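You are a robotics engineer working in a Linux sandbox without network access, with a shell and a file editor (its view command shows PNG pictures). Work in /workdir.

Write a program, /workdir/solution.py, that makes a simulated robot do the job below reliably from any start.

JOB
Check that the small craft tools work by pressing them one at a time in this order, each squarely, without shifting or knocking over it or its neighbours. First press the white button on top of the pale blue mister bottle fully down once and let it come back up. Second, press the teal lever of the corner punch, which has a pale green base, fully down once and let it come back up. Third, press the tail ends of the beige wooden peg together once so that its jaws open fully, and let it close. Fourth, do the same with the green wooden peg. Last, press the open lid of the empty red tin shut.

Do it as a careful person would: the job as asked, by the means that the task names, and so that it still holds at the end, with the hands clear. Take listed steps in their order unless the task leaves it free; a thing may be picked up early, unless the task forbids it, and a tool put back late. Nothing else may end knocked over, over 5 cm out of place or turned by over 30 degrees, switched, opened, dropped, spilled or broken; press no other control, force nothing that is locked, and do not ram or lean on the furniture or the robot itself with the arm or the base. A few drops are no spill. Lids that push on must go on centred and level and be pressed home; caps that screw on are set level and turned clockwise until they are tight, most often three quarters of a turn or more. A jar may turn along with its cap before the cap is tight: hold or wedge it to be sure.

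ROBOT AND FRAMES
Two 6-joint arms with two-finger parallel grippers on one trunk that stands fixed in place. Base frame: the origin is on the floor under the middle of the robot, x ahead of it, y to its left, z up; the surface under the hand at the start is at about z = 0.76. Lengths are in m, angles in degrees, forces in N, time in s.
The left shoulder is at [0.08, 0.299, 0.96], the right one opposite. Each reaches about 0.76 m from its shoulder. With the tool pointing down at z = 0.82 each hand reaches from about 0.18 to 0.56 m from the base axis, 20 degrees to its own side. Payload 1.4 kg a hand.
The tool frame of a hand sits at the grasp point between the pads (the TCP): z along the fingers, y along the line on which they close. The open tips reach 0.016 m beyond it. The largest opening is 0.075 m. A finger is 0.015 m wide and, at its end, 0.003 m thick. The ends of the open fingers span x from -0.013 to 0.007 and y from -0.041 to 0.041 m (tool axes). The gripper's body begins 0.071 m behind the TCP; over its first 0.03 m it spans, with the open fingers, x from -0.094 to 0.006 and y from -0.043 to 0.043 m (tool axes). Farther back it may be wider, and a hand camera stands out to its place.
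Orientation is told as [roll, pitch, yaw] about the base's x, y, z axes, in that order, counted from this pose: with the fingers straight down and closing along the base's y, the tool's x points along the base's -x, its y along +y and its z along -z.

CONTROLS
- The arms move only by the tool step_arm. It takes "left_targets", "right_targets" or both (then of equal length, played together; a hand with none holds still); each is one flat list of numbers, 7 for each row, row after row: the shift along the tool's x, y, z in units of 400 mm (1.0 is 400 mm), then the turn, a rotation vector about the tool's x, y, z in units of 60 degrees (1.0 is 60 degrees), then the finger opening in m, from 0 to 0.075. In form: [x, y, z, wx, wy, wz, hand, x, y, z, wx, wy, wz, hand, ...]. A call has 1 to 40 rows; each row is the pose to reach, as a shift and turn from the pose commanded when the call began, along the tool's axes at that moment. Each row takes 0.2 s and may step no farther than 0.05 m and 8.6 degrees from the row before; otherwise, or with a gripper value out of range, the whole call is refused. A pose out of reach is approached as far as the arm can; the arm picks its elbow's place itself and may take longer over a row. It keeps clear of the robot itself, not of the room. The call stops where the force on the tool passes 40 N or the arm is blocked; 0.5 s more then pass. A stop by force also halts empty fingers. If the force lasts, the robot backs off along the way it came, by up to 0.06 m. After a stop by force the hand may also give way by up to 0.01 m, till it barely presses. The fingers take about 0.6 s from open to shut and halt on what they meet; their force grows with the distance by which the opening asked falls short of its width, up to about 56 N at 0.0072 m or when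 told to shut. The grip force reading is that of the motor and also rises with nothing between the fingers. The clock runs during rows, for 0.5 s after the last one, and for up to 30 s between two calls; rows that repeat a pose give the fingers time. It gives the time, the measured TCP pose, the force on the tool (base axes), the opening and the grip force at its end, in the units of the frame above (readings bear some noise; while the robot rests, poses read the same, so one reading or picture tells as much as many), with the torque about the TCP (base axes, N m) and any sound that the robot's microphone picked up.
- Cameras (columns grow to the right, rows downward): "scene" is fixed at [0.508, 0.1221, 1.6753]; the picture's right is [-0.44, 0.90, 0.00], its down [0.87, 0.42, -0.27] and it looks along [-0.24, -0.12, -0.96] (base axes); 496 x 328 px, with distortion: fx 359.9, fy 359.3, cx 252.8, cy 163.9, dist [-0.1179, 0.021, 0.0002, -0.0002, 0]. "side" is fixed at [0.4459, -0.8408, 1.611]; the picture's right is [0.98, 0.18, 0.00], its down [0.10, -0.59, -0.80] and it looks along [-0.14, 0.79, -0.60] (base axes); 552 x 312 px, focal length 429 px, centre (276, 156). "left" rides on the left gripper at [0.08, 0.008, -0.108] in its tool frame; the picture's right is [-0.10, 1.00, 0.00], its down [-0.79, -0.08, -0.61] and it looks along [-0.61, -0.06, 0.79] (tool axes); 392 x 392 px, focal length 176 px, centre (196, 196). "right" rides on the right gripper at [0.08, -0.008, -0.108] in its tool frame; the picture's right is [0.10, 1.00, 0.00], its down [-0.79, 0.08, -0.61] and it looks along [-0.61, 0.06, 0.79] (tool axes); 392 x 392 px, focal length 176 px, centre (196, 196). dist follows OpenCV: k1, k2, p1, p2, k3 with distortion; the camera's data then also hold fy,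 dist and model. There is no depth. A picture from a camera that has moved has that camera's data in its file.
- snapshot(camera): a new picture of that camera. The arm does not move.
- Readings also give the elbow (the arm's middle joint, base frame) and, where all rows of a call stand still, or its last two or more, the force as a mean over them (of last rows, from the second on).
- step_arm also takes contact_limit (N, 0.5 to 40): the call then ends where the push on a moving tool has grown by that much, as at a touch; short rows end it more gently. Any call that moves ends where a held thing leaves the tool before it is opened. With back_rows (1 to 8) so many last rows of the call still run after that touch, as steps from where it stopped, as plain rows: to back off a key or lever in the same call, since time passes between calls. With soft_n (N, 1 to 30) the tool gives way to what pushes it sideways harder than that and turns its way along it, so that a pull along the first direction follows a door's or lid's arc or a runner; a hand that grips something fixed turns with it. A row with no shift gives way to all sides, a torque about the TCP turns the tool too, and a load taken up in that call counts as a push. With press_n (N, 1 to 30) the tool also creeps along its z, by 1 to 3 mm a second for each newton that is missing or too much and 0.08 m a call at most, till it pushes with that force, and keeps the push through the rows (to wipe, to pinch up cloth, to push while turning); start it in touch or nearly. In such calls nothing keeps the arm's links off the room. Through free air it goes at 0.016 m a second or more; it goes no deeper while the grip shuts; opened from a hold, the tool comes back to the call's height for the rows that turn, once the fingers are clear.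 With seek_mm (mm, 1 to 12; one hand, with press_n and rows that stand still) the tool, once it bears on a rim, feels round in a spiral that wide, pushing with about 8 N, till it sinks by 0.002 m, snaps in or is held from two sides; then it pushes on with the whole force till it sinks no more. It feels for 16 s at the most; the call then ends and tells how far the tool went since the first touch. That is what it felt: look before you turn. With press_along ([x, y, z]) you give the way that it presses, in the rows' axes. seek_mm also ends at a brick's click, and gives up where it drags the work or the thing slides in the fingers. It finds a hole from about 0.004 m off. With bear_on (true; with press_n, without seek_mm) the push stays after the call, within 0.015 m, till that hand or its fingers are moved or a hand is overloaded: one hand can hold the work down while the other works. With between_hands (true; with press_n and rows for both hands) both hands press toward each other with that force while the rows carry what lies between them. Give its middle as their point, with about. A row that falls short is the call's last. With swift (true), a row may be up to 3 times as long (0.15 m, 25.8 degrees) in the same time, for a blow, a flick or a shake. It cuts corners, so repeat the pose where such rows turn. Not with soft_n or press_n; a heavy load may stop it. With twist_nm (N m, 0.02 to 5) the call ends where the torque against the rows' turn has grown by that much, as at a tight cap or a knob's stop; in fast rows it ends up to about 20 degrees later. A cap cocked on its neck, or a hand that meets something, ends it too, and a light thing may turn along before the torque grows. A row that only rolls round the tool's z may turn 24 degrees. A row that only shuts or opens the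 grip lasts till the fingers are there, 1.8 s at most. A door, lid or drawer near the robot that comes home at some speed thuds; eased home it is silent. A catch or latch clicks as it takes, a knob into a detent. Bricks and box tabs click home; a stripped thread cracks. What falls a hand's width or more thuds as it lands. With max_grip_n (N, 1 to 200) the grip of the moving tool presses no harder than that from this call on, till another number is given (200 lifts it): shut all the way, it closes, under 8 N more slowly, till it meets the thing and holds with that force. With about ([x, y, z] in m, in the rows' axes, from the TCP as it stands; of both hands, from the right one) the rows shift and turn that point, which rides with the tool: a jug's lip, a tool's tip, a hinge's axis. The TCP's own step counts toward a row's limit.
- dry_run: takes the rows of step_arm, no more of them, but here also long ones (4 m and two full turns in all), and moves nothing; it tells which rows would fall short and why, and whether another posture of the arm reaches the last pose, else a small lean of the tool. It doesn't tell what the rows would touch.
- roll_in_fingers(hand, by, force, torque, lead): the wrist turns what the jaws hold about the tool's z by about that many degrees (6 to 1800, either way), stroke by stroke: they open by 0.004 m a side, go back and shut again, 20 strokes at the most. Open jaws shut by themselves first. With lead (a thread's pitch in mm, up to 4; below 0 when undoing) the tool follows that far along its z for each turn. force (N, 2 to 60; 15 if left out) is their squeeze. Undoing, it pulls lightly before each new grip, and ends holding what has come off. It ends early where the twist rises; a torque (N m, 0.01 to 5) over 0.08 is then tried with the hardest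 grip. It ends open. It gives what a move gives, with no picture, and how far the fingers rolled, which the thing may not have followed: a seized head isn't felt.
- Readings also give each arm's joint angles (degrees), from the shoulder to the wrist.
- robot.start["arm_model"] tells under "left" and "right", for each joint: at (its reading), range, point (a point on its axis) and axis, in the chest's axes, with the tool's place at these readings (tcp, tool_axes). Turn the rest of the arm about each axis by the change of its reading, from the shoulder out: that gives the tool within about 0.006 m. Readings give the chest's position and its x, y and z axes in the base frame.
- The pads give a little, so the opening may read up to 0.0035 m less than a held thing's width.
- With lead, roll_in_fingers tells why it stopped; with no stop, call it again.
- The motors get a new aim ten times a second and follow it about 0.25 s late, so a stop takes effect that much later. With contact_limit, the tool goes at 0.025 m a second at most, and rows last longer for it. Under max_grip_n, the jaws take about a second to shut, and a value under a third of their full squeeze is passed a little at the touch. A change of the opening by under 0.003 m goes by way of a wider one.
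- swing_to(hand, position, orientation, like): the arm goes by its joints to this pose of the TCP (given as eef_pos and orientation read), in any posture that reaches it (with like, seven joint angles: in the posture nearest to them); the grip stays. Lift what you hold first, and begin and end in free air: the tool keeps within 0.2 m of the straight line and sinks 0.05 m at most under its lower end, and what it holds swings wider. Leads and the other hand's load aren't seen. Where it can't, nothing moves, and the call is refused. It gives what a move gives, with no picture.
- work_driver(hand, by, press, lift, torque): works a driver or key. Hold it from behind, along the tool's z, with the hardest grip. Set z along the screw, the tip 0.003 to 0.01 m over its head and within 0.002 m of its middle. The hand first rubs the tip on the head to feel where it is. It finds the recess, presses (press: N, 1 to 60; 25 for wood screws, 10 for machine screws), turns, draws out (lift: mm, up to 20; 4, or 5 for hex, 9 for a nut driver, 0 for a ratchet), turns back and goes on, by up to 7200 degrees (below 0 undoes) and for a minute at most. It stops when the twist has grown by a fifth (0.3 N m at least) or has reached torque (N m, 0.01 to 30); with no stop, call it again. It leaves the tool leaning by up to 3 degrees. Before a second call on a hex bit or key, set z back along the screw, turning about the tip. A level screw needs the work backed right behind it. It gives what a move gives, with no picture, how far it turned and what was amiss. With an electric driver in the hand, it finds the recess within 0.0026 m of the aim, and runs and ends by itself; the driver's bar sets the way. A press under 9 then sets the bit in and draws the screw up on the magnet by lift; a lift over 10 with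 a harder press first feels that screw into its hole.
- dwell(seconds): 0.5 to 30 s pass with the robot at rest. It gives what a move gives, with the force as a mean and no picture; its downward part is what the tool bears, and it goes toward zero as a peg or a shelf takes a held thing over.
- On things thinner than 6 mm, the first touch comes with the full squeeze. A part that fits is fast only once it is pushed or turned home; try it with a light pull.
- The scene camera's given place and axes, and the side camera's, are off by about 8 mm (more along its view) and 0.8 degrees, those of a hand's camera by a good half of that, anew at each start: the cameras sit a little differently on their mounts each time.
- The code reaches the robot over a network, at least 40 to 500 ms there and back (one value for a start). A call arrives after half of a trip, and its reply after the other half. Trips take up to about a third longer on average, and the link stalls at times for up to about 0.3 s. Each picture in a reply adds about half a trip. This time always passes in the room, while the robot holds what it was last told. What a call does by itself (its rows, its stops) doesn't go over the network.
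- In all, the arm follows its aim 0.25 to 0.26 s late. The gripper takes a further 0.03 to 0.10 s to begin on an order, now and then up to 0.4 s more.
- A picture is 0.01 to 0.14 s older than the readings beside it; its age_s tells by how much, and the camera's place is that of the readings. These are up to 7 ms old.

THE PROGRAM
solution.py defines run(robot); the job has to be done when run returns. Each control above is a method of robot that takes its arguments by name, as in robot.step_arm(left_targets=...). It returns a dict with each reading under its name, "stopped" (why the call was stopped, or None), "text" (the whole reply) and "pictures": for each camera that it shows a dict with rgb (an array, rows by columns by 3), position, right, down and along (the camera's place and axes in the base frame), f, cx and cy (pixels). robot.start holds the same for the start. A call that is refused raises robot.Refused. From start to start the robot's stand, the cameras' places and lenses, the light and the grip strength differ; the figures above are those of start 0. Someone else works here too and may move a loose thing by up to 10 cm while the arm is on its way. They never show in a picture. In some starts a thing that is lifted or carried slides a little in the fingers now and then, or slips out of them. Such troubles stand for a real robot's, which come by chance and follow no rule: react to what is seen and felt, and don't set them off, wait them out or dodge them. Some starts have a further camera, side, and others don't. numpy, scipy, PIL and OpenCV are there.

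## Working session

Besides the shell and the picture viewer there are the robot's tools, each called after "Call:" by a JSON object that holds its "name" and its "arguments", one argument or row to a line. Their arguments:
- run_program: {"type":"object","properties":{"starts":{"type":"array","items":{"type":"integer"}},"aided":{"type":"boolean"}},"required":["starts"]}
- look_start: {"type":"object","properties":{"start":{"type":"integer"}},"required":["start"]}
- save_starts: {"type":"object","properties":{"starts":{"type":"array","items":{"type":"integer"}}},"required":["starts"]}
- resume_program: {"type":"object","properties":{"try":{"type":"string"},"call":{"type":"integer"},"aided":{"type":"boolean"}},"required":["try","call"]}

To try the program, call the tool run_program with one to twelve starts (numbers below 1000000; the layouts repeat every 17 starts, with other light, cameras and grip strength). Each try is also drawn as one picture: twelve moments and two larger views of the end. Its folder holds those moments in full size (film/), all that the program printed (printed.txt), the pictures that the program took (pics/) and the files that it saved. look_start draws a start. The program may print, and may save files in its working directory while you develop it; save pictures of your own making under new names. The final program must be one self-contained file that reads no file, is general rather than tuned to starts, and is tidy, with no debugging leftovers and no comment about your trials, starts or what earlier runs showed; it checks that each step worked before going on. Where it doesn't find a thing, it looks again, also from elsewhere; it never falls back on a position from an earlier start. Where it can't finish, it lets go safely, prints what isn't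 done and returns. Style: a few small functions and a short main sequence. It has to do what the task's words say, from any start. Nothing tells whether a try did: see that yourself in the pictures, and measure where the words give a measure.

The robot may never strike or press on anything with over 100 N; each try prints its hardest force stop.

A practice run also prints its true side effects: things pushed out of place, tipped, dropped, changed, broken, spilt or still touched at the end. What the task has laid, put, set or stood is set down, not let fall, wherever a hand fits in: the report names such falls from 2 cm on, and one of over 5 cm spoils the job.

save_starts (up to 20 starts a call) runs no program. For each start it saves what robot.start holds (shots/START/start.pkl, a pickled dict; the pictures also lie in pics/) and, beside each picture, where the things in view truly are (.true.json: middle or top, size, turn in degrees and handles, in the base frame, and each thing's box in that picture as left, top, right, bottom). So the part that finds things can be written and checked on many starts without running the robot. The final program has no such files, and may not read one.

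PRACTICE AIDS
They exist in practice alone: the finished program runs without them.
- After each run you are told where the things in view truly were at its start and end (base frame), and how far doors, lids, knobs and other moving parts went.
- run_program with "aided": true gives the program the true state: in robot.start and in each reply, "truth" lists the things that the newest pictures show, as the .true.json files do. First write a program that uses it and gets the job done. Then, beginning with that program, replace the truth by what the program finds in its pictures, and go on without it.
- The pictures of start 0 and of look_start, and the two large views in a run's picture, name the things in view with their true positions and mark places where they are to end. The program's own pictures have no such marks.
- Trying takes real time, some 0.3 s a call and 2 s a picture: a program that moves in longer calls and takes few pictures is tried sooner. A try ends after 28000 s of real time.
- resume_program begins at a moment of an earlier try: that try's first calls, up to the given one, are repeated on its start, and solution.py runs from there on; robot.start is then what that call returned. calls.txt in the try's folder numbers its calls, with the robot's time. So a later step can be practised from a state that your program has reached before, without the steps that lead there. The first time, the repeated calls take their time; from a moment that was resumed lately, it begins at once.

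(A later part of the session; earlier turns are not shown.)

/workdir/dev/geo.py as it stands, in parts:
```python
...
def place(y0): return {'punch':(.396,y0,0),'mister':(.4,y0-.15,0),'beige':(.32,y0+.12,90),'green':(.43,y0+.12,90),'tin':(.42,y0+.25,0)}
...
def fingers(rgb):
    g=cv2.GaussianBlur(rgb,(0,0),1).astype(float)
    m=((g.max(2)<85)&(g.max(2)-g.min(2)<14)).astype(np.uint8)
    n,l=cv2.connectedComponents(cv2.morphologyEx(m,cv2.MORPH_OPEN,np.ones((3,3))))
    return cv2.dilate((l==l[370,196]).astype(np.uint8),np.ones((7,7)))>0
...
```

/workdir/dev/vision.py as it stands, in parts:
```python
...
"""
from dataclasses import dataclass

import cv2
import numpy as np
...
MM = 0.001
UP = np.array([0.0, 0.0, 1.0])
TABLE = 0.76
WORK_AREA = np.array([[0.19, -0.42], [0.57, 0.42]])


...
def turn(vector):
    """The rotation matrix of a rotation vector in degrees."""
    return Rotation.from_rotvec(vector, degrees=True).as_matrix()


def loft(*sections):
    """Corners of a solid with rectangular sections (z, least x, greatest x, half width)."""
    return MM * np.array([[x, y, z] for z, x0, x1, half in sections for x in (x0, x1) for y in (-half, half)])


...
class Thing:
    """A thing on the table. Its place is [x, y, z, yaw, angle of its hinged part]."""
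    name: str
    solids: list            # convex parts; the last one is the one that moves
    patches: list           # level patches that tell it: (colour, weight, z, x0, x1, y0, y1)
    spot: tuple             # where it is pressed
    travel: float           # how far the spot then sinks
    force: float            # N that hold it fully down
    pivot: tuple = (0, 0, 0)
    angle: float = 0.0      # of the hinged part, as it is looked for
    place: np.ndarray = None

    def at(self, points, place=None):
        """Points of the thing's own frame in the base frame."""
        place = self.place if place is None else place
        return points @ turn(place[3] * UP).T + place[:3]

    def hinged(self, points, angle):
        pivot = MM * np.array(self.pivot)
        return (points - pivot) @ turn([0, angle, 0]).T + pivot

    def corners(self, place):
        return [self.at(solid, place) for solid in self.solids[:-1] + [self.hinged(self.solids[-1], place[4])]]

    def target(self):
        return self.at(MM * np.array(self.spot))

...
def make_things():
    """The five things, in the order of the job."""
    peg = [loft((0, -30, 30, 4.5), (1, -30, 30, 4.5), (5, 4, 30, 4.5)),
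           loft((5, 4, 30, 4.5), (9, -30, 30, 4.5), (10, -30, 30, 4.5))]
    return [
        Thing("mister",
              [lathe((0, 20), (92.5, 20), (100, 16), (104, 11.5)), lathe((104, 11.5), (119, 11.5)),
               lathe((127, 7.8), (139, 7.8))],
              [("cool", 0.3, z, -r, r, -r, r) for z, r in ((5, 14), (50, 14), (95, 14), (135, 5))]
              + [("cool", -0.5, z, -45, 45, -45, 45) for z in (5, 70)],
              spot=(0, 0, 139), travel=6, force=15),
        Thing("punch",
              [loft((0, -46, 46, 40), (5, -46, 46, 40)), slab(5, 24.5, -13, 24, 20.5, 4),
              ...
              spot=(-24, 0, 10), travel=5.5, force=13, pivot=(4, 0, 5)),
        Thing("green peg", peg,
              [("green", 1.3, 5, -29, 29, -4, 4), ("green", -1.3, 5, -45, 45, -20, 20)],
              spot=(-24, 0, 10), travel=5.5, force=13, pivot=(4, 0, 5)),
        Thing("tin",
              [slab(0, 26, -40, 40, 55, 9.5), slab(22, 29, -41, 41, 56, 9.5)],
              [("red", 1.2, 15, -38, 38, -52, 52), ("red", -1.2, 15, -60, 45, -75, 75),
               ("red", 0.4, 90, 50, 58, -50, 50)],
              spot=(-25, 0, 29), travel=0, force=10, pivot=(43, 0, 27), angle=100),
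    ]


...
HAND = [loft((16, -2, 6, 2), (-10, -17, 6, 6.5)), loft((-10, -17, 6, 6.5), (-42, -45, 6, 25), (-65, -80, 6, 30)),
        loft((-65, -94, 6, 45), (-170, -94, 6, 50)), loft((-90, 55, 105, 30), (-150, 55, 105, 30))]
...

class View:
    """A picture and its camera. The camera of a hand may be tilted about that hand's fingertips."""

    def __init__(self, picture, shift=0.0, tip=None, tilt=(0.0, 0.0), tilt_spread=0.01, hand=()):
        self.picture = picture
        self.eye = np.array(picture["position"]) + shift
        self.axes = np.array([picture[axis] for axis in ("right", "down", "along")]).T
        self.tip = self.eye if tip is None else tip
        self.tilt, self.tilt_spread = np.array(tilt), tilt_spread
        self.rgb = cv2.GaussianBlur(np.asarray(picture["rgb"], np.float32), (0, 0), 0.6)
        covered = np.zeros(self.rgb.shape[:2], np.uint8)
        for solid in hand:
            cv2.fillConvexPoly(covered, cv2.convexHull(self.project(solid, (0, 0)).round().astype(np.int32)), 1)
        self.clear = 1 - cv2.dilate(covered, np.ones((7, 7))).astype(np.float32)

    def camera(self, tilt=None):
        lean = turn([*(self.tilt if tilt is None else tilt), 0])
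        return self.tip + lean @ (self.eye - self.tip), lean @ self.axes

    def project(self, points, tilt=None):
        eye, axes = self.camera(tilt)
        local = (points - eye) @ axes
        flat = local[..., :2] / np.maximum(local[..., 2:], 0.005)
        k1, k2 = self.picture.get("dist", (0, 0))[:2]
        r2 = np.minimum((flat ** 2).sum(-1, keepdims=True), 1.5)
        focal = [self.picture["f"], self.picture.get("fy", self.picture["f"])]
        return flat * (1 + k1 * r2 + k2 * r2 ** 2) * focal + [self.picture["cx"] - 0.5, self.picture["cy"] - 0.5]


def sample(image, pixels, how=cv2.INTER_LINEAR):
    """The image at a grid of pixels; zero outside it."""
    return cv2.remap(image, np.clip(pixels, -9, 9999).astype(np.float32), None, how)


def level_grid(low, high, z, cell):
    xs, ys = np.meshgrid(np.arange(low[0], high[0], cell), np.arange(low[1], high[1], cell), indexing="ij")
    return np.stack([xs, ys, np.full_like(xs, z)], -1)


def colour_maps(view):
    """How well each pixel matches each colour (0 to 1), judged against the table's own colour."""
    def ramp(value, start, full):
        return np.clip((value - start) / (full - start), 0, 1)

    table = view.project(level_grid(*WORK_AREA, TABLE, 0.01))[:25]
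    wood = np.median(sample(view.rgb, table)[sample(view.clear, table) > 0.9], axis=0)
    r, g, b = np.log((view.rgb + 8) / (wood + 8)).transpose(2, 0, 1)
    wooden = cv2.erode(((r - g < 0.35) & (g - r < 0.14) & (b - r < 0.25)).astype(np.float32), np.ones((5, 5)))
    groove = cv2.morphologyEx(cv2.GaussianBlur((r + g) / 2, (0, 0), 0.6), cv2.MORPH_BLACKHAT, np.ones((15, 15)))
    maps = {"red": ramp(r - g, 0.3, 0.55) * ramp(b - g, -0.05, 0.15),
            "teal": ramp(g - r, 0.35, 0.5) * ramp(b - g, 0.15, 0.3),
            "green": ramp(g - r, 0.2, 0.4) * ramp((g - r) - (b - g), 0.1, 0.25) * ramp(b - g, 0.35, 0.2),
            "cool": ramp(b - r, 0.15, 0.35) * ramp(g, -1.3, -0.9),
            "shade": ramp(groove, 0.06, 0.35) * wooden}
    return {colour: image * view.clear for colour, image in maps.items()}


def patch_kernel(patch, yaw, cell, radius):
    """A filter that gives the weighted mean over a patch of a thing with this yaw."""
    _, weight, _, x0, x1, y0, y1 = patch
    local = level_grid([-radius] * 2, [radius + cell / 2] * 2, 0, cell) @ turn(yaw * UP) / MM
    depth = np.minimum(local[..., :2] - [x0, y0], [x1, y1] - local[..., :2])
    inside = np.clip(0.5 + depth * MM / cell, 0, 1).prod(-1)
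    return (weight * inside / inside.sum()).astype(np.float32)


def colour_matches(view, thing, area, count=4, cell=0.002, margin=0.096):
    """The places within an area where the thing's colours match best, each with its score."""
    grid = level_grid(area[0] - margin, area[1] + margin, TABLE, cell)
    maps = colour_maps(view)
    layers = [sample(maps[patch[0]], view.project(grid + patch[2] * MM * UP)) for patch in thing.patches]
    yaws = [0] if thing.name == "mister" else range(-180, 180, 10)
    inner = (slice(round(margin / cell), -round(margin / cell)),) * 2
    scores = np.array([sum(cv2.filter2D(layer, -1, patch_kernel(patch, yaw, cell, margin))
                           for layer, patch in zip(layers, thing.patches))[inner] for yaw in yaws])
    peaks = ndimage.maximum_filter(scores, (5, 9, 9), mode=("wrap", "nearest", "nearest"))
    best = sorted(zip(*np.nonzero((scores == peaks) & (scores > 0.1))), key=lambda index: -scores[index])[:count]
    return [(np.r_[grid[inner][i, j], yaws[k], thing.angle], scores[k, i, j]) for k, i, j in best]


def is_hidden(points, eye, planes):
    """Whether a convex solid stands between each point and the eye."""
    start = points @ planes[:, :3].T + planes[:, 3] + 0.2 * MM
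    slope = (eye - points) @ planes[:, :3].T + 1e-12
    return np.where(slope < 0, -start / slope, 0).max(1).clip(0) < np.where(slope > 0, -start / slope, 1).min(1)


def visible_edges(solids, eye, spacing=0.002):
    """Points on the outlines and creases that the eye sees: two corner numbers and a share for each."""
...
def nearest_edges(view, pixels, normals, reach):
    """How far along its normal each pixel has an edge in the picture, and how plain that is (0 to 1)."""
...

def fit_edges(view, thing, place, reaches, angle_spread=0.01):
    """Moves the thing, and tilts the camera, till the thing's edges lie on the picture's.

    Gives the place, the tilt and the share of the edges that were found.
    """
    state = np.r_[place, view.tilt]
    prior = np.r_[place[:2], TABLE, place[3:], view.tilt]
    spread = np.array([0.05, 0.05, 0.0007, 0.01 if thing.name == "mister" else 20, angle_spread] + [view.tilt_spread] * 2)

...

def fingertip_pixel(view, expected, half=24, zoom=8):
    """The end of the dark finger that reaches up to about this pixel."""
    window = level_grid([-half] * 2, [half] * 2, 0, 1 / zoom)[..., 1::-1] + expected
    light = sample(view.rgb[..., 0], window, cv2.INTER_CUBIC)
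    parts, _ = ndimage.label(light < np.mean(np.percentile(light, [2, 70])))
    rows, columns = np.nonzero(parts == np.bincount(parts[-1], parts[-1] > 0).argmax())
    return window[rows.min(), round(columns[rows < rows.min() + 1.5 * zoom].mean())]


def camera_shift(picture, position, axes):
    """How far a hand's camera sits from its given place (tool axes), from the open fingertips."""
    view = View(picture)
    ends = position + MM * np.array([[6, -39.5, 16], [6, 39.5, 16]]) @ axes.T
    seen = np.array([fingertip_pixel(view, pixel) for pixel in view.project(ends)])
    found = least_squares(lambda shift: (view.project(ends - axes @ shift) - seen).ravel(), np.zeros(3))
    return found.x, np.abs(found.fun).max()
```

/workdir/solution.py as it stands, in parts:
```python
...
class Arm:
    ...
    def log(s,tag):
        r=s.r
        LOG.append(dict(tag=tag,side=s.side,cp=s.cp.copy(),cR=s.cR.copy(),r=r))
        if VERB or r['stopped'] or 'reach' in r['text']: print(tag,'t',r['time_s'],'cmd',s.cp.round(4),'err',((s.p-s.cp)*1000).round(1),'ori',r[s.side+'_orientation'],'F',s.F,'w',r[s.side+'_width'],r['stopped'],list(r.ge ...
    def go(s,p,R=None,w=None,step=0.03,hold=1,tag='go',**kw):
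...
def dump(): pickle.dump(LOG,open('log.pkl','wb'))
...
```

```bash
cd /workdir/dev; cp vision.py vision_v0.py; python - <<'E'
s=open('vision.py').read()
s=s.replace('''    peg = [loft((0, -30, 30, 4.5), (1, -30, 30, 4.5), (5, 4, 30, 4.5)),
           loft((5, 4, 30, 4.5), (9, -30, 30, 4.5), (10, -30, 30, 4.5))]
''','''    peg = [loft((0, -30, 30, 4.5), (10, -30, 30, 4.5))]
''')
s=s.replace('''WORK_AREA = np.array([[0.19, -0.42], [0.57, 0.42]])
''','''WORK_AREA = np.array([[0.2, -0.42], [0.57, 0.42]])
LOOKOUTS = [(0.36, -0.18), (0.36, 0.18), (0.3, -0.02), (0.44, 0.02), (0.44, 0.3), (0.44, -0.3), (0.3, 0.3)]
HIGH = TABLE + 0.18                     # the fingertips travel at this height, over everything
TIP = MM * np.array([2, 0, 16])         # the end of the shut fingers in the tool frame
DOWN = np.diag([-1.0, 1.0, -1.0])       # the tool's axes with the fingers straight down


class Trouble(Exception):
    """A step that could not be done."""
''')
s=s.replace('Its place is [x, y, z, yaw, angle of its hinged part]','Its place is [x, y, yaw, angle of its hinged part]')
s=s.replace('return points @ turn(place[3] * UP).T + place[:3]','return points @ turn(place[2] * UP).T + [*place[:2], TABLE]')
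s=s.replace('self.hinged(self.solids[-1], place[4])','self.hinged(self.solids[-1], place[3])')
a=s.index('class View:');b=s.index('def sample(')
s=s[:a]+'''class View:
    """A hand camera's picture. The hand truly stands tilted, about its fingertips, from how it is read."""

    def __init__(self, picture, tip, axes, camera_shift, tilt):
        self.picture, self.tip, self.tilt = picture, tip, tilt
        self.eye = picture["position"] + axes @ camera_shift
        self.axes = np.array([picture[axis] for axis in ("right", "down", "along")]).T
        self.rgb = cv2.GaussianBlur(np.asarray(picture["rgb"], np.float32), (0, 0), 0.6)
        covered = np.zeros(self.rgb.shape[:2], np.uint8)
        for solid in HAND[:3]:
            outline = self.project(tip + (solid - TIP) @ axes.T, (0, 0))
            cv2.fillConvexPoly(covered, cv2.convexHull(outline.round().astype(np.int32)), 1)
        self.clear = 1 - cv2.dilate(covered, np.ones((7, 7))).astype(np.float32)

    def camera(self, tilt=None):
        lean = turn([*(self.tilt if tilt is None else tilt), 0])
        return self.tip + lean @ (self.eye - self.tip), lean @ self.axes

    def project(self, points, tilt=None):
        eye, axes = self.camera(tilt)
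        local = (points - eye) @ axes
        centre = [self.picture["cx"] - 0.5, self.picture["cy"] - 0.5]
        return centre + self.picture["f"] * local[..., :2] / np.maximum(local[..., 2:], 0.005)

    @cached_property
    def colours(self):
        """How well each pixel matches each colour (0 to 1), judged against the table's own colour."""
        def ramp(value, start, full):
            return np.clip((value - start) / (full - start), 0, 1)

        table = self.project(level_grid(*WORK_AREA, TABLE, 0.01))[:-7]
        wood = np.median(sample(self.rgb, table)[sample(self.clear, table) > 0.9], axis=0)
        r, g, b = np.log((self.rgb + 8) / (wood + 8)).transpose(2, 0, 1)
        wooden = cv2.erode(((r - g < 0.35) & (g - r < 0.14) & (b - r < 0.25)).astype(np.float32), np.ones((5, 5)))
        groove = cv2.morphologyEx(cv2.GaussianBlur((r + g) / 2, (0, 0), 0.6), cv2.MORPH_BLACKHAT, np.ones((15, 15)))
        maps = {"red": ramp(r - g, 0.3, 0.55) * ramp(b - g, -0.05, 0.15),
                "teal": ramp(g - r, 0.35, 0.5) * ramp(b - g, 0.15, 0.3),
                "green": ramp(g - r, 0.2, 0.4) * ramp((g - r) - (b - g), 0.1, 0.25) * ramp(b - g, 0.35, 0.2),
                "cool": ramp(b - r, 0.15, 0.35) * ramp(g, -1.3, -0.9),
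                "shade": ramp(groove, 0.06, 0.35) * wooden}
        return {colour: image * self.clear for colour, image in maps.items()}


'''+s[b:]
s=s.replace('from dataclasses import dataclass\n','from dataclasses import dataclass\nfrom functools import cached_property\n')
a=s.index('def colour_maps(');b=s.index('def patch_kernel(')
s=s[:a]+s[b:]
a=s.index('def colour_matches(');b=s.index('def is_hidden(')
s=s[:a]+'''def colour_matches(view, thing, area, yaws, count=5, cell=0.002, margin=0.096):
    """The places within an area where the thing's colours match best."""
    grid = level_grid(area[0] - margin, area[1] + margin, TABLE, cell)
    layers = [sample(view.colours[patch[0]], view.project(grid + patch[2] * MM * UP)) for patch in thing.patches]
    inner = (slice(round(margin / cell), -round(margin / cell)),) * 2
    scores = np.array([sum(cv2.filter2D(layer, -1, patch_kernel(patch, yaw, cell, margin))
                           for layer, patch in zip(layers, thing.patches))[inner] for yaw in yaws])
    peaks = ndimage.maximum_filter(scores, (5, 9, 9), mode=("wrap", "nearest", "nearest"))
    best = sorted(zip(*np.nonzero((scores == peaks) & (scores > 0.2))), key=lambda index: -scores[index])[:count]
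    return [np.r_[grid[inner][i, j, :2], yaws[k], thing.angle] for k, i, j in best]


def colour_score(view, thing, place, tilt):
    """How well the thing's colours match at one place."""
    score = 0.0
    for colour, weight, z, x0, x1, y0, y1 in thing.patches:
        points = thing.at(MM * level_grid((x0 + 0.5, y0 + 0.5), (x1, y1), z, 1), place)
        score += weight * sample(view.colours[colour], view.project(points, tilt)).mean()
    return score


'''+s[b:]
a=s.index('def fit_edges(');b=s.index('def fingertip_pixel(')
s=s[:a]+'''def fit_edges(view, thing, place, tilt_play):
    """Moves the thing, and tilts the camera, till the thing's edges lie on the picture's.

    Gives the place, the tilt and the share of the edges that were found.
    """
    state = prior = np.r_[place, view.tilt]
    play = np.array([0.05, 0.05, 0.01 if thing.name == "mister" else 20, thing.angle_play, tilt_play, tilt_play])

    def pixels_at(state, further=0.0):
        corners = np.vstack(thing.corners(state[:4]))
        return view.project(corners[first] + (corners[second] - corners[first]) * (share + further), state[4:])

    def misses(state):
        return ((pixels_at(state) - pixels) * normals).sum(1) - offsets

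    def residuals(state):
        return np.r_[0.7 * weights * misses(state), (state - prior) / play]

    for reach in (4, 3, 2, 1.5) if thing.is_peg else (8, 6, 4, 3, 2, 1.5):
        edges = first, second, share = visible_edges(thing.corners(state[:4]), view.camera(state[4:])[0])
        clear = sample(view.clear, pixels_at(state)[None])[0] > 0.9
        if clear.mean() < 0.5:
            return state[:4], state[4:], 0.0
        first, second, share = (part[clear] for part in edges)
        pixels = pixels_at(state)
        normals = (pixels_at(state, 0.01) - pixels) @ [[0, 1], [-1, 0]]
        normals /= np.linalg.norm(normals, axis=1, keepdims=True) + 1e-12
        offsets, plain = nearest_edges(view, pixels, normals, reach)
        for _ in range(2):
            weights = plain / np.sqrt(1 + (3 * misses(state) / reach) ** 2)
            state = least_squares(residuals, state, x_scale=play, max_nfev=2).x
    return state[:4], state[4:], np.mean(plain * (np.abs(misses(state)) < 0.8))


def locate(view, thing, guesses, tilt_play=0.01):
    """Puts the thing where it fits best, starting from each guess. Gives the hand's tilt, or None if nothing fits."""
    fits = [fit_edges(view, thing, guess, tilt_play) for guess in guesses]
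    scores = [edges * colour_score(view, thing, place, tilt) for place, tilt, edges in fits]
    if max(scores, default=0) < 0.3:
        return None
    thing.place, tilt, _ = fits[np.argmax(scores)]
    return tilt


def tail_evidence(view, peg):
    """Above zero if the peg lies as it is taken to: the grey spring nearer the jaws, the light gap at the tails."""
    facing = np.sign((view.eye - peg.target()) @ turn(peg.place[2] * UP)[:, 1])
    side = level_grid((-30, 4), (31, 8), 4.5 * facing, 1.0)[..., [0, 2, 1]]
    pale = np.log(sample(view.rgb, view.project(peg.at(MM * side))).mean(1) + 8) @ [-1, 0, 2]
    surplus = (pale - pale[::-1])[30:]
    return surplus[2:7].mean() - surplus[25:29].mean()


'''+s[b:]
a=s.index('def camera_shift(')
s=s[:a]+'''def measure_camera_shift(view, axes):
    """How far the camera sits from its supposed place (tool axes), by the open fingertips; None if they are unclear."""
    ends = view.tip + MM * np.array([[4, -39.5, 0], [4, 39.5, 0]]) @ axes.T
    seen = np.array([fingertip_pixel(view, pixel) for pixel in view.project(ends)])
    found = least_squares(lambda shift: (view.project(ends - axes @ shift) - seen).ravel(), np.zeros(3))
    return found.x if np.abs(found.fun).max() < 1 and np.abs(found.x).max() < 0.02 else None
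'''
s=s.replace('''    angle: float = 0.0      # of the hinged part, as it is looked for
''','''    angle: float = 0.0      # of the hinged part, as it is looked for
    angle_play: float = 0.01
''').replace('pivot=(43, 0, 27), angle=100)','pivot=(43, 0, 27), angle=100, angle_play=5)')
open('vision.py','w').write(s)
E
cat > motion.py <<'E'


# ---------------------------------------------------------------- moving

class Arm:
    """One arm, led by the end of its shut fingers."""

    def __init__(self, robot, side):
        self.robot, self.side = robot, side
        self.mirror = np.array([1, 1 if side == "left" else -1, 1])
        self.opening, self.camera_shift, self.tilts = 0.075, np.zeros(3), []
        self.read(robot.start)
        self.told_tip, self.told_axes = self.tip, self.axes

    @property
    def tilt(self):
        return np.median(self.tilts or [(0, 0)], axis=0)

    def read(self, reply):
        self.axes = Rotation.from_euler("xyz", reply[f"{self.side}_orientation"], degrees=True).as_matrix() @ DOWN
        self.tip = reply[f"{self.side}_eef_pos"] + self.axes @ TIP
        self.force = np.array(reply[f"{self.side}_contact_force"])

    def look(self):
        picture = self.robot.snapshot(camera=self.side)["pictures"][self.side]
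        return View(picture, self.tip, self.axes, self.camera_shift, self.tilt)

    def outward(self, point):
        """The level way from the shoulder to a point."""
        return np.r_[point[:2], 0] - [0.06, 0.3, 0] * self.mirror

    def row(self, tip, axes):
        shift = (tip - self.told_tip - (axes - self.told_axes) @ TIP) @ self.told_axes
        return np.r_[shift / 0.4, Rotation.from_matrix(self.told_axes.T @ axes).as_rotvec(degrees=True) / 60]

    def move(self, tip, axes=None, step=0.025):
        axes = self.told_axes if axes is None else axes
        row = self.row(tip, axes)
        count = int(max(np.linalg.norm(row[:3]) * 0.4 / step, np.linalg.norm(row[3:]) * 60 / 7)) + 1
        rows = [[*row * min(k / count, 1), self.opening] for k in range(1, count + 3)]
        reply = self.robot.step_arm(**{f"{self.side}_targets": np.ravel(rows).tolist()})
        self.read(reply)
        self.told_tip, self.told_axes = tip, axes
        if reply["stopped"] or "out of reach" in reply["text"]:
            self.told_tip, self.told_axes = self.tip, self.axes
            raise Trouble(f"the {self.side} arm stopped: {reply['stopped'] or 'out of reach'}")

    def settle(self, tip, within=MM):
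        """Brings the fingertips to a point, making up for the give of the joints."""
        for _ in range(8):
            if np.abs((tip - self.tip) * [1, 1, 0.3]).max() < within:
                break
            self.move(self.told_tip + 0.8 * (tip - self.tip))

    def posture(self, tips, yaw=0.0, pitch=0.0):
        """Tool axes that reach all these points with room to spare, leaning outward as little as need be."""
        away = self.outward(tips[0]) / np.linalg.norm(self.outward(tips[0]))
        for lean in range(0, 40, 3):
            axes = turn([*-self.tilt, 0]) @ turn(lean * np.cross(away, UP)) @ turn(yaw * UP) @ turn([0, pitch, 0]) @ DOWN
            rows = [[*self.row(tip + 0.008 * away, axes), self.opening] for tip in tips]
            if "every row is in reach" in self.robot.dry_run(**{f"{self.side}_targets": np.ravel(rows).tolist()})["text"]:
                return axes
        raise Trouble(f"the {self.side} arm does not reach")

    def go_over(self, point, yaw=0.0):
        """Goes to travelling height over a point, with the camera looking down on it."""
        tip = np.r_[point[:2], HIGH]
        self.move(tip, self.posture([tip], yaw, pitch=-10))

    def rise(self):
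        if self.told_tip[2] < HIGH - 0.005:
            self.go_over(self.told_tip, np.degrees(np.arctan2(-self.told_axes[0, 1], self.told_axes[1, 1])))

    def park(self, point=(0.25, 0.45)):
        tip = np.r_[point, HIGH] * self.mirror
        if not np.allclose(tip, self.told_tip):
            self.rise()
            self.move(tip, DOWN, step=0.04)


def calibrate(arm):
    """Finds how the hand's camera truly sits, then has the fingers shut."""
    for point in (0.25, 0.45), (0.22, 0.52), (0.27, 0.38), (0.16, 0.55):
        arm.park(point)
        shift = measure_camera_shift(arm.look(), arm.axes)
        if shift is not None:
            arm.camera_shift, arm.opening = shift, 0.0
            return
    raise Trouble(f"the {arm.side} camera does not show the fingertips")


def take_arm(arms, point):
    """The arm nearest to a point; the other one makes way."""
    near, far = sorted(arms, key=lambda arm: np.linalg.norm(arm.outward(point)))
    far.park()
    near.rise()
    return near


def survey(arm, things):
    """Looks over the table and notes where the things are. Gives those that it saw."""
    view, seen = arm.look(), []
    for thing in sorted(things, key=lambda thing: thing.is_peg):
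        guesses = colour_matches(view, thing, WORK_AREA, [0] if thing.name == "mister" else range(-180, 180, 10))
        tilt = locate(view, thing, guesses, tilt_play=0.01 if thing.is_peg else 1)
        if tilt is not None:
            seen.append(thing)
            arm.tilts += [] if thing.is_peg else [tilt]
            view.tilt = arm.tilt
    return seen


def find(arms, thing, things):
    """Looks from one place after another till an arm is right over the thing and sees it. Gives that arm."""
    lookouts = iter(LOOKOUTS)
    point = next(lookouts) if thing.place is None else thing.place[:2]
    for _ in range(2 * len(LOOKOUTS)):
        arm = take_arm(arms, point)
        arm.go_over(point)
        if thing not in survey(arm, things):
            point = next(lookouts, None)
        elif np.linalg.norm(thing.place[:2] - point) > 0.04:
            point = thing.place[:2]
        else:
            return arm
        if point is None:
            break
    raise Trouble(f"the {thing.name} was not found")


def look_closely(arm, thing):
    """Places the thing anew, close to where it was. Gives the view, or None if it is not there."""
    view = arm.look()
    guesses = colour_matches(view, thing, thing.place[:2] + [[-0.02], [0.02]], [thing.place[2]], count=2)
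    return None if locate(view, thing, guesses + [thing.place]) is None else view


def gap(first, second):
    """How far two convex solids are apart, at the least."""
    return max((np.c_[points, np.ones(len(points))] @ ConvexHull(solid).equations.T).min(0).max()
               for solid, points in ((first, second), (second, first)))


def roomy_posture(arm, thing, things):
    """The yaw and tool axes for a press that keep the hand clear of the other things."""
    spot = thing.target()
    others = [solid for other in things if other is not thing and other.place is not None
              for solid in other.corners(other.place)]
    across = thing.place[2] % 180 - 90 if thing.is_peg else 0
    for room in 0.015, 0.005:
        for yaw in across + np.array([0, 20, -20, 40, -40, 60, -60]):
            axes = arm.posture([spot + 0.03 * UP, spot - 0.04 * UP], yaw)
            hand = [spot - thing.travel * MM * UP + (solid - TIP) @ axes.T for solid in HAND]
            if all(gap(solid, other) > room for solid in hand for other in others):
                return yaw, axes
    raise Trouble(f"there is no room for the hand at the {thing.name}")


def line_up(arm, thing, things):
    """Brings the fingertips just over the spot to press. False if the thing is no longer where it was."""
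    yaw, axes = roomy_posture(arm, thing, things)
    arm.go_over(thing.place, yaw)
    if thing.is_peg:
        arm.move(thing.at(0.03 * UP), axes)
        view = look_closely(arm, thing)
        if view is None:
            return False
        thing.place[2] += 180 * (tail_evidence(view, thing) < 0)
        axes = roomy_posture(arm, thing, things)[1]
    arm.move(thing.target() + 0.022 * UP, axes)
    for _ in range(5):
        if look_closely(arm, thing) is None:
            return False
        hover = thing.target() + 0.011 * UP
        if np.abs((hover - arm.tip) * [1, 1, 0.3]).max() < 2 * MM:
            return True
        arm.settle(hover)
    return False


def press(arm, thing):
    """Presses straight down on the thing's spot till it stops, then lets go. Gives how far it sank, in mm."""
    spot, start = thing.target(), arm.told_tip
    heights, forces, free = [], [], []
    while arm.told_tip[2] > spot[2] - 0.07 and arm.tip[2] > spot[2] - (thing.travel + 8) * MM:
        in_air = arm.tip[2] > spot[2] + 3 * MM
        free += [arm.force[2]] * bool(in_air or not free)
        arm.move(arm.told_tip + in_air * 0.7 * (spot - arm.tip) * [1, 1, 0] - 2.5 * MM * UP)
        heights.append(arm.tip[2] / MM)
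        forces.append(arm.force[2] - np.median(free))
        if forces[-1] > thing.force + 6 or (forces[-1] > thing.force and np.ptp(heights[-3:]) < 0.7):
            break
    arm.move(np.r_[arm.told_tip[:2], start[2] + 0.02], step=0.005)
    touch = max(k for k, force in enumerate([0] + forces[1:]) if force < 3)
    return heights[touch] - heights[-1] if forces[-1] > thing.force else None


def try_tool(arms, thing, things):
    """Presses a button, a lever or a peg's tails once, and sees that it went down and came back."""
    for _ in range(4):
        arm = find(arms, thing, things)
        if not line_up(arm, thing, things):
            continue
        sunk = press(arm, thing)
        if sunk is None or sunk < 0.5 * thing.travel:
            continue
        if look_closely(arm, thing) is None:
            find(arms, thing, things)
        return
    raise Trouble(f"the {thing.name} could not be pressed")


def shut_tin(arms, tin, things):
    """Pushes the lid over from behind, presses it home and sees that it is shut."""
    for _ in range(3):
        arm = find(arms, tin, things)
        yaw, angle = tin.place[2:]
        path = [tin.at(tin.hinged(MM * np.array([-25, 0, 32]), a)) for a in np.linspace(angle + 22, 8, 12)]
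        axes = arm.posture([np.r_[path[0][:2], HIGH]] + path, yaw, pitch=-5)
        arm.move(np.r_[path[0][:2], HIGH], axes)
        for point in path:
            arm.move(point, step=0.008)
        arm.move(path[-1], arm.posture([path[-1]], yaw))
        tin.place[3] = tin.angle = 0
        press(arm, tin)
        arm.go_over(tin.place, yaw)
        if look_closely(arm, tin) is not None and tin.place[3] < 4:
            return
        tin.angle = angle
    raise Trouble("the lid did not shut")


def run(robot):
    arms = [Arm(robot, "right"), Arm(robot, "left")]
    things = make_things()
    to_do = list(things)
    try:
        for arm in arms:
            calibrate(arm)
        for thing in things:
            (shut_tin if thing.name == "tin" else try_tool)(arms, thing, things)
            to_do.remove(thing)
    except (Trouble, robot.Refused) as trouble:
        print(f"Not done: {', '.join(thing.name for thing in to_do)} ({trouble}).")
    for arm in arms:
        try:
            arm.park()
        except (Trouble, robot.Refused) as trouble:
            print(f"The {arm.side} hand is not parked ({trouble}).")
E
cat > harness.py <<'E'


# ================================================================ practice harness
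import pickle as _pk, time as _time
_LOG=[];_STEPS=[]
_fit=fit_edges;_cs=colour_score;_locate=locate;_press=press;_tail=tail_evidence;_run=run;_move=Arm.move;_look=Arm.look;_mcs=measure_camera_shift
_F=[];_C=[];_OUT=open('trace.txt','w')
def _say(*a): print(*a,file=_OUT,flush=True)
def fit_edges(*a):
    r=_fit(*a);_F.append(r);return r
def colour_score(*a):
    r=_cs(*a);_C.append(r);return r
def locate(view,thing,guesses,*a,**k):
    _F.clear();_C.clear();r=_locate(view,thing,guesses,*a,**k)
    c=sorted([(f[2]*c,f[2],c,f[0].copy(),f[1].copy()) for f,c in zip(_F,_C)],key=lambda e:-e[0])
    _LOG[-1]['fits'].append((thing.name,r is not None,c))
    _say('   ',thing.name,'OK' if r is not None else 'no',' | '.join('%.2f=%.2f*%.2f @%.4f %.4f y%.0f a%.0f t%.1f %.1f'%(*e[:3],*e[3],*e[4]) for e in c[:3]))
    return r
def _look2(self):
    v=_look(self);import sys
    _LOG.append(dict(side=self.side,p=v.picture,tip=self.tip,axes=self.axes,shift=self.camera_shift,tilt=self.tilt,fits=[],by=sys._getframe(1).f_code.co_name+'<'+sys._getframe(2).f_code.co_name))
    _say('look',len(_LOG)-1,_LOG[-1]['by'],self.side,self.tip.round(4),'ori',Rotation.from_matrix(self.axes@DOWN).as_euler('xyz',degrees=True).round(1),'tilt',self.tilt.round(1));return v
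Arm.look=_look2
def _move2(self,*a,**k):
    try: _move(self,*a,**k)
    finally: _STEPS.append((len(_LOG),self.side,self.told_tip,self.tip,self.force))
Arm.move=_move2
def measure_camera_shift(*a):
    r=_mcs(*a);_say('   shift',r if r is None else (r*1000).round(1));return r
def tail_evidence(v,p):
    r=_tail(v,p);_say('TAIL',p.name,'%.2f yaw %.0f'%(r,p.place[2]));return r
def press(arm,thing,*a,**k):
    n=len(_STEPS);s=thing.target();r=_press(arm,thing,*a,**k)
    _say('PRESS',thing.name,r,'|',' '.join('%.1f/%.0f'%((e[3][2]-s[2])*1000,e[4][2]) for e in _STEPS[n:]))
    _say('   xy',' '.join('%.0f,%.0f'%tuple((e[3]-s)[:2]*1000) for e in _STEPS[n:]));return r
def run(robot):
    t=_time.process_time()
    try: _run(robot)
    finally:
        _pk.dump((_LOG,_STEPS),open('log.pkl','wb'));_say('END cpu %.0f looks %d moves %d'%(_time.process_time()-t,len(_LOG),len(_STEPS)))
E
cat > build.sh <<'E'
#!/bin/bash
# build.sh [dev] [extra files]
cd /workdir/dev
if [ "$1" = dev ]; then shift; cat vision.py motion.py harness.py "$@" > ../solution.py; else cat vision.py motion.py > ../solution.py; fi
python -m py_compile ../solution.py && wc -l ../solution.py
E
chmod +x build.sh; ./build.sh dev
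```

```text
600 ../solution.py
```

Call:
{"name": "run_program", "arguments": {
  "starts": [0]
}}

```text
start 0: the program ran to its end; ended at 224 s after 141 calls; force stops 0; side effects: none; picture: runs/009_start0/film.png
truly, at the start (base frame, m): mister button middle [0.4, -0.15, 0.893], slid to -0.0 (shut 0.0, open 0.006); corner punch lever middle [0.404, 0.0, 0.799], turned to -0.0 degrees (shut 0.0, open 11.0); beige clip jaw middle [0.32, 0.125, 0.768], turned to -0.0 degrees (shut 0.0, open 12.0); green clip jaw middle [0.43, 0.125, 0.768], turned to -0.0 degrees (shut 0.0, open 12.0); clip tin lid middle [0.471, 0.25, 0.829], turned to 100.0 degrees (shut 0.0, open 115.0); corner punch middle [0.396, 0.0, 0.781], turned -90.0 degrees; water mister middle [0.4, -0.15, 0.82], turned -90.0 degrees; clip tin middle [0.42, 0.25, 0.773], turned -90.0 degrees; beige wooden clip middle [0.32, 0.12, 0.762], turned -90.0 degrees; green wooden clip middle [0.43, 0.12, 0.762], turned -90.0 degrees; long copper strip middle [0.624, 0.238, 0.765], turned 100.0 degrees; short copper strip middle [0.63, 0.262, 0.766], turned 68.0 degrees; copper spacer panel middle [0.587, 0.045, 0.766], turned -93.0 degrees; black card panel middle [0.587, 0.047, 0.765], turned -94.0 degrees; copper art deco frame middle [0.596, -0.054, 0.765], turned -95.0 degrees
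truly, at the end (base frame, m): mister button middle [0.4, -0.15, 0.893], slid to -0.0 (shut 0.0, open 0.006); corner punch lever middle [0.404, -0.001, 0.799], turned to -0.0 degrees (shut 0.0, open 11.0); beige clip jaw middle [0.32, 0.125, 0.768], turned to -0.0 degrees (shut 0.0, open 12.0); green clip jaw middle [0.43, 0.125, 0.768], turned to -0.0 degrees (shut 0.0, open 12.0); clip tin lid middle [0.471, 0.25, 0.829], turned to 100.0 degrees (shut 0.0, open 115.0); clip tin middle [0.42, 0.25, 0.773], turned -90.0 degrees; water mister middle [0.4, -0.15, 0.82], turned -90.0 degrees; beige wooden clip middle [0.32, 0.12, 0.762], turned -90.0 degrees; cream card base middle [0.575, -0.505, 0.76], turned -88.0 degrees; green wooden clip middle [0.43, 0.12, 0.762], turned -90.0 degrees; white background panel middle [0.615, -0.35, 0.76], turned -92.0 degrees
truly, parts that move: mister button slides from 0 (shut) to 6 (open) mm: -0 at the start, -0 to 6 on the way, -0 at the end; corner punch lever turns from 0 (shut) to 11 (open) degrees: -0 at the start, -0 to 11 on the way, -0 at the end; beige clip jaw turns from 0 (shut) to 12 (open) degrees: -0 at the start, -0 to -0 on the way, -0 at the end; green clip jaw turns from 0 (shut) to 12 (open) degrees: -0 at the start, -0 to -0 on the way, -0 at the end; clip tin lid turns from 0 (shut) to 115 (open) degrees: 100 at the start, 100 to 100 on the way, 100 at the end
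Not done: beige peg, green peg, tin (the beige peg could not be pressed).
```

```bash
cd /workdir; cut -c1-230 runs/009_start0/trace.txt | head -75
```

```text
look 0 calibrate<run right [ 0.246  -0.4503  0.9398] ori [-0.4  0.2 -0.1] tilt [0. 0.]
   shift [-1.1  5.6  6.9]
look 1 calibrate<run left [0.2501 0.4512 0.9398] ori [0.6 0.1 0.1] tilt [0. 0.]
   shift [10.7 -2.1 -4.8]
look 2 survey<find right [ 0.3578 -0.1799  0.9395] ori [ 0.2 -9.7  0.3] tilt [0. 0.]
    mister OK 0.74=0.92*0.80 @0.3970 -0.1479 y-0 a0 t-0.2 1.1 | 0.23=0.43*0.53 @0.4504 0.0336 y-0 a-0 t0.6 -0.3 | 0.17=0.36*0.47 @0.5123 0.0854 y-0 a0 t0.7 -0.3
    punch OK 0.54=0.81*0.67 @0.3900 0.0048 y2 a-0 t0.7 1.0 | 0.36=0.55*0.65 @0.4039 0.0051 y-178 a-0 t0.6 0.2 | 0.25=0.50*0.51 @0.3830 0.0239 y90 a-0 t3.7 2.3
    tin no 
    beige peg no 0.07=0.28*0.26 @0.3426 -0.0021 y-92 a0 t0.3 1.1 | 0.03=0.53*0.06 @0.4595 -0.1628 y9 a0 t0.3 1.1 | 0.00=0.00*0.33 @0.3000 0.0840 y50 a0 t0.3 1.1
    green peg OK 0.96=0.95*1.01 @0.4185 0.1232 y91 a0 t0.3 1.1 | 0.96=0.95*1.01 @0.4185 0.1231 y-89 a-0 t0.3 1.1 | 0.13=0.47*0.27 @0.4081 0.0149 y-2 a-0 t0.3 1.1
look 3 survey<find right [ 0.3972 -0.1495  0.9397] ori [  0.3 -11.2   0.2] tilt [0.3 1.1]
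    mister OK 0.76=0.91*0.84 @0.3987 -0.1486 y-0 a0 t0.1 1.0 | 0.21=0.47*0.45 @0.5091 -0.0612 y0 a-0 t0.3 1.2 | 0.21=0.40*0.52 @0.5065 0.0877 y0 a-0 t2.2 0.9
    punch OK 0.67=0.82*0.81 @0.3903 0.0030 y2 a-0 t0.5 1.2 | 0.47=0.63*0.76 @0.4052 0.0039 y-178 a0 t0.6 1.1 | 0.27=0.47*0.58 @0.3792 0.0226 y91 a-0 t4.4 3.4
    tin no 
    beige peg no 0.10=0.32*0.32 @0.3432 0.0006 y-89 a-0 t0.3 1.1 | 0.09=0.48*0.20 @0.4146 0.1149 y-85 a0 t0.3 1.1 | 0.05=0.24*0.23 @0.3339 0.0001 y92 a0 t0.3 1.1
    green peg OK 0.97=0.96*1.01 @0.4198 0.1226 y-88 a-0 t0.3 1.1 | 0.97=0.96*1.01 @0.4198 0.1228 y92 a0 t0.3 1.1 | 0.14=0.47*0.29 @0.4031 0.0107 y-179 a-0 t0.3 1.1
look 4 look_closely<line_up right [ 0.3983 -0.1471  0.923 ] ori [-0.2 -1.5 -0.2] tilt [0.3 1.1]
    mister OK 0.78=0.92*0.85 @0.3986 -0.1495 y-0 a0 t0.3 1.1 | 0.78=0.92*0.85 @0.3986 -0.1495 y-0 a0 t0.3 1.1
look 5 look_closely<line_up right [ 0.3983 -0.1495  0.9102] ori [-0.3 -1.3 -0.2] tilt [0.3 1.1]
    mister OK 0.68=0.90*0.75 @0.3987 -0.1493 y0 a0 t0.3 1.1 | 0.68=0.90*0.75 @0.3987 -0.1493 y0 a0 t0.3 1.1 | 0.14=0.37*0.38 @0.4171 -0.1433 y0 a-0 t0.3 1.1
PRESS mister 7.520944509975379 | 9.6/1 5.8/2 3.9/1 2.3/1 -0.0/2 -0.2/3 -0.3/5 -1.5/7 -2.5/7 -3.6/8 -4.7/9 -5.3/9 -6.3/10 -7.0/12 -7.4/12 -7.5/13 -7.4/14 -7.5/15 -7.7/16 -7.8/18 27.6/-1
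   xy 1,-1 0,-1 -0,-1 -0,-1 0,-1 1,-1 1,-0 1,-0 0,-0 0,-0 -0,-0 0,-0 0,-0 0,-0 0,0 0,0 0,0 0,1 0,1 0,1 -1,-0
look 6 look_closely<try_tool right [ 0.3976 -0.1495  0.9266] ori [ 0.1 -0.8 -0.2] tilt [0.3 1.1]
    mister OK 0.78=0.92*0.85 @0.3981 -0.1487 y0 a0 t0.3 1.1 | 0.78=0.91*0.85 @0.3981 -0.1487 y0 a0 t0.3 1.1
look 7 survey<find left [0.3907 0.0034 0.9441] ori [ -0.7 -10.   -0.1] tilt [0. 0.]
    mister OK 0.61=0.85*0.72 @0.3991 -0.1628 y-0 a-0 t1.6 2.7 | 0.30=0.54*0.56 @0.5293 0.0891 y-0 a-0 t0.8 -0.1 | 0.26=0.55*0.47 @0.5184 0.1838 y-0 a0 t-1.6 -1.2
    punch OK 0.90=0.90*1.00 @0.3949 -0.0106 y-0 a0 t1.7 2.9 | 0.61=0.65*0.95 @0.4093 -0.0104 y-180 a-0 t1.8 3.1 | 0.23=0.43*0.52 @0.3836 -0.0131 y-90 a-0 t2.6 4.6
    tin OK 0.67=0.84*0.80 @0.4168 0.2468 y-1 a105 t2.4 4.9 | 0.28=0.54*0.53 @0.5038 0.2788 y-140 a98 t-0.3 1.7 | 0.24=0.41*0.59 @0.4269 0.2301 y-142 a100 t1.2 1.8
    beige peg OK 0.54=0.68*0.79 @0.3808 0.2451 y-92 a-0 t1.7 2.9 | 0.42=0.93*0.45 @0.3181 0.1104 y-90 a-0 t1.7 2.9 | 0.29=0.96*0.30 @0.3181 0.1104 y90 a0 t1.7 2.9
    green peg OK 1.01=0.99*1.02 @0.4292 0.1104 y90 a-0 t1.7 2.9 | 1.00=0.98*1.02 @0.4292 0.1104 y-90 a0 t1.7 2.9
look 8 look_closely<line_up left [ 0.3804 -0.0131  0.8317] ori [-2.1 -3.7  0.5] tilt [1.7 2.9]
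    punch OK 0.53=0.79*0.68 @0.3951 -0.0105 y0 a0 t1.7 2.9 | 0.53=0.78*0.68 @0.3951 -0.0105 y0 a0 t1.7 2.9
look 9 look_closely<line_up left [ 0.3793 -0.0107  0.8163] ori [-2.1 -3.7  0.4] tilt [1.7 2.9]
    punch OK 0.46=0.77*0.60 @0.3952 -0.0104 y0 a0 t1.7 2.9 | 0.46=0.77*0.60 @0.3952 -0.0104 y0 a0 t1.7 2.9
PRESS punch 11.874601786636163 | 12.8/2 9.9/2 7.0/2 4.1/2 2.2/1 2.1/3 1.9/4 1.5/5 0.2/5 -0.3/5 -1.1/7 -2.0/7 -2.7/7 -3.5/8 -4.7/8 -5.7/9 -6.7/10 -8.0/10 -8.3/11 -8.5/12 -8.5/13 -8.7/15 -9.0/15 -9.0/18 -9.2/18 -9.5/19 -9.5/18 -10.0
   xy 0,-1 1,0 1,0 0,1 -0,0 0,0 0,0 0,0 0,0 -0,0 0,0 -0,0 0,-0 -0,-0 -0,-0 -0,0 -0,-1 0,-0 -0,-1 0,-1 -0,-1 -0,-1 -0,-1 -0,-1 -0,-1 -0,-1 -0,-2 -0,-2 -5,4
look 10 look_closely<try_tool left [ 0.3739 -0.006   0.8212] ori [-1.4 -1.8  0.1] tilt [1.7 2.9]
    punch OK 0.48=0.86*0.56 @0.3948 -0.0123 y-0 a-0 t1.7 2.9 | 0.48=0.86*0.56 @0.3948 -0.0123 y-1 a-0 t1.7 2.9
look 11 survey<find left [0.3825 0.2454 0.939 ] ori [ -1.3 -12.3   0.5] tilt [1.7 2.9]
    mister OK 0.36=0.55*0.65 @0.5219 0.1622 y0 a-0 t1.8 2.7 | 0.27=0.50*0.54 @0.4790 0.1745 y-0 a-0 t2.1 2.4 | 0.24=0.48*0.50 @0.5571 0.1386 y-0 a0 t1.6 3.0
    punch OK 0.67=0.79*0.84 @0.4011 -0.0048 y0 a-0 t-0.5 3.1 | 0.41=0.52*0.79 @0.4149 -0.0039 y-180 a-0 t-0.3 2.2 | 0.31=0.60*0.51 @0.3933 -0.0046 y90 a0 t0.6 3.3
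    tin OK 0.43=0.62*0.69 @0.4242 0.2534 y-1 a107 t1.3 -0.6 | 0.24=0.37*0.65 @0.4236 0.2700 y-91 a98 t1.9 1.0 | 0.23=0.36*0.65 @0.4045 0.2706 y-13 a114 t2.6 2.5
    beige peg OK 0.59=0.91*0.66 @0.3228 0.1249 y-90 a0 t1.6 2.8 | 0.27=0.37*0.71 @0.3342 0.1251 y-91 a-0 t1.6 2.8 | 0.25=0.59*0.42 @0.3237 0.1252 y88 a-0 t1.6 2.8
    green peg OK 0.96=0.96*1.00 @0.4324 0.1256 y-91 a0 t1.6 2.8 | 0.95=0.95*1.00 @0.4324 0.1258 y89 a-0 t1.6 2.8 | 0.17=0.49*0.34 @0.4145 -0.0101 y-181 a0 t1.6 2.8
look 12 survey<find left [0.3224 0.1255 0.9383] ori [ -1.8 -12.3   0.3] tilt [1.6 2.8]
    mister OK 0.66=0.93*0.71 @0.3984 -0.1561 y0 a-0 t1.6 3.5 | 0.27=0.50*0.53 @0.5205 -0.0057 y0 a-0 t1.7 2.1 | 0.18=0.28*0.63 @0.3767 0.0205 y-0 a0 t2.5 1.9
    punch OK 0.78=0.84*0.93 @0.3997 -0.0107 y-0 a-0 t1.1 2.4 | 0.57=0.68*0.85 @0.4149 -0.0105 y-180 a-0 t1.2 2.4 | 0.28=0.56*0.49 @0.3937 -0.0229 y91 a-0 t-0.6 3.1
    tin OK 0.65=0.80*0.81 @0.4244 0.2437 y1 a102 t1.1 2.4 | 0.43=0.76*0.57 @0.5243 0.2493 y-171 a86 t-0.1 -0.0 | 0.39=0.62*0.62 @0.5297 0.2533 y-170 a94 t0.6 1.8
    beige peg OK 0.92=0.98*0.94 @0.3217 0.1135 y-90 a0 t1.6 2.7 | 0.25=0.58*0.44 @0.2361 0.3252 y-90 a-0 t1.6 2.7 | 0.11=0.30*0.35 @0.3092 0.1141 y97 a-0 t1.6 2.7
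    green peg OK 0.98=1.00*0.98 @0.4333 0.1134 y90 a-0 t1.6 2.7 | 0.98=1.00*0.98 @0.4333 0.1134 y-90 a0 t1.6 2.7 | 0.12=0.43*0.28 @0.4297 -0.2254 y62 a-0 t1.6 2.7
look 13 look_closely<line_up left [0.3236 0.113  0.7947] ori [-1.8 -3.6 -0.2] tilt [1.6 2.7]
    beige peg OK 0.89=0.89*0.99 @0.3195 0.1123 y-90 a0 t1.6 2.7 | 0.88=0.89*0.99 @0.3195 0.1123 y-90 a0 t1.6 2.7
TAIL beige peg -1.11 yaw -90
look 14 look_closely<line_up left [0.3204 0.0897 0.7957] ori [-1.9 -3.4 -0.4] tilt [1.6 2.7]
    beige peg no 0.13=0.36*0.37 @0.3041 0.1075 y89 a-0 t1.6 2.7 | -0.01=0.90*-0.01 @0.3181 0.1098 y90 a0 t1.6 2.7
look 15 survey<find left [0.3204 0.112  0.9373] ori [ -1.5 -12.5   0.3] tilt [1.6 2.7]
    mister OK 0.62=0.90*0.69 @0.3997 -0.1552 y-0 a0 t1.9 3.6 | 0.19=0.34*0.54 @0.4514 -0.2339 y-0 a-0 t0.9 1.3 | 0.18=0.28*0.64 @0.3755 0.0224 y-0 a0 t2.2 2.4
    punch OK 0.82=0.87*0.94 @0.4004 -0.0096 y0 a0 t1.4 2.6 | 0.59=0.68*0.86 @0.4161 -0.0101 y-180 a-0 t1.2 2.6 | 0.27=0.53*0.50 @0.3954 -0.0239 y90 a-0 t-0.9 2.8
    tin OK 0.64=0.79*0.81 @0.4244 0.2458 y1 a102 t1.5 2.6 | 0.40=0.68*0.59 @0.5298 0.2550 y-168 a86 t0.2 -0.7 | 0.27=0.42*0.64 @0.4281 0.2396 y-165 a99 t1.3 2.7
    beige peg OK 0.91=0.96*0.95 @0.3225 0.1135 y-90 a-0 t1.5 2.7 | 0.17=0.57*0.30 @0.2334 0.3115 y-90 a-0 t1.5 2.7 | 0.14=0.57*0.24 @0.3132 0.1139 y90 a-0 t1.5 2.7
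    green peg OK 0.96=1.00*0.96 @0.4344 0.1139 y-90 a0 t1.5 2.7 | 0.96=1.00*0.96 @0.4344 0.1141 y90 a-0 t1.5 2.7 | 0.13=0.46*0.28 @0.4362 -0.2218 y69 a-0 t1.5 2.7
look 16 look_closely<line_up left [0.327  0.112  0.7937] ori [-1.6 -3.6  0.3] tilt [1.5 2.7]
    beige peg OK 0.79=0.84*0.94 @0.3195 0.1123 y-90 a-0 t1.5 2.7 | 0.72=0.75*0.96 @0.3195 0.1144 y-90 a-0 t1.5 2.7
TAIL beige peg -0.89 yaw -90
look 17 look_closely<line_up left [0.3218 0.0907 0.7933] ori [-1.6 -3.1 -0.2] tilt [1.5 2.7]
    beige peg no 0.14=0.37*0.37 @0.3044 0.1114 y90 a-0 t1.5 2.7 | -0.01=0.88*-0.01 @0.3180 0.1102 y90 a-0 t1.5 2.7
look 18 survey<find left [0.3204 0.1106 0.9385] ori [ -1.3 -12.5   0.4] tilt [1.5 2.7]
    mister OK 0.61=0.89*0.69 @0.4002 -0.1565 y-0 a0 t1.9 3.5 | 0.28=0.52*0.54 @0.5208 -0.0125 y-0 a-0 t1.3 2.6 | 0.19=0.31*0.63 @0.3754 0.0218 y-0 a-0 t2.3 2.5
    punch OK 0.83=0.88*0.94 @0.3995 -0.0093 y0 a0 t1.6 2.8 | 0.61=0.71*0.86 @0.4153 -0.0096 y-180 a-0 t1.5 2.7 | 0.30=0.59*0.50 @0.3950 -0.0215 y91 a-0 t-0.2 2.8
    tin OK 0.62=0.77*0.81 @0.4227 0.2457 y0 a103 t1.6 2.9 | 0.42=0.69*0.60 @0.5301 0.2556 y-167 a87 t0.3 -0.4 | 0.25=0.40*0.62 @0.4310 0.2436 y-162 a101 t3.0 1.9
    beige peg OK 0.94=0.99*0.95 @0.3220 0.1130 y-90 a0 t1.6 2.8 | 0.16=0.55*0.30 @0.3097 0.1129 y89 a0 t1.6 2.8 | 0.16=0.54*0.30 @0.3520 -0.0047 y-91 a-0 t1.6 2.8
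    green peg OK 0.98=1.00*0.98 @0.4340 0.1136 y90 a-0 t1.6 2.8 | 0.98=1.00*0.98 @0.4340 0.1137 y-90 a0 t1.6 2.8 | 0.14=0.48*0.28 @0.4387 -0.2115 y-113 a-0 t1.6 2.8
look 19 look_closely<line_up left [0.3243 0.113  0.7931] ori [-1.7 -3.8  0.5] tilt [1.6 2.8]
    beige peg OK 0.88=0.88*0.99 @0.3195 0.1121 y-90 a0 t1.6 2.8 | 0.87=0.88*0.99 @0.3195 0.1121 y-90 a0 t1.6 2.8
TAIL beige peg -0.60 yaw -90
```

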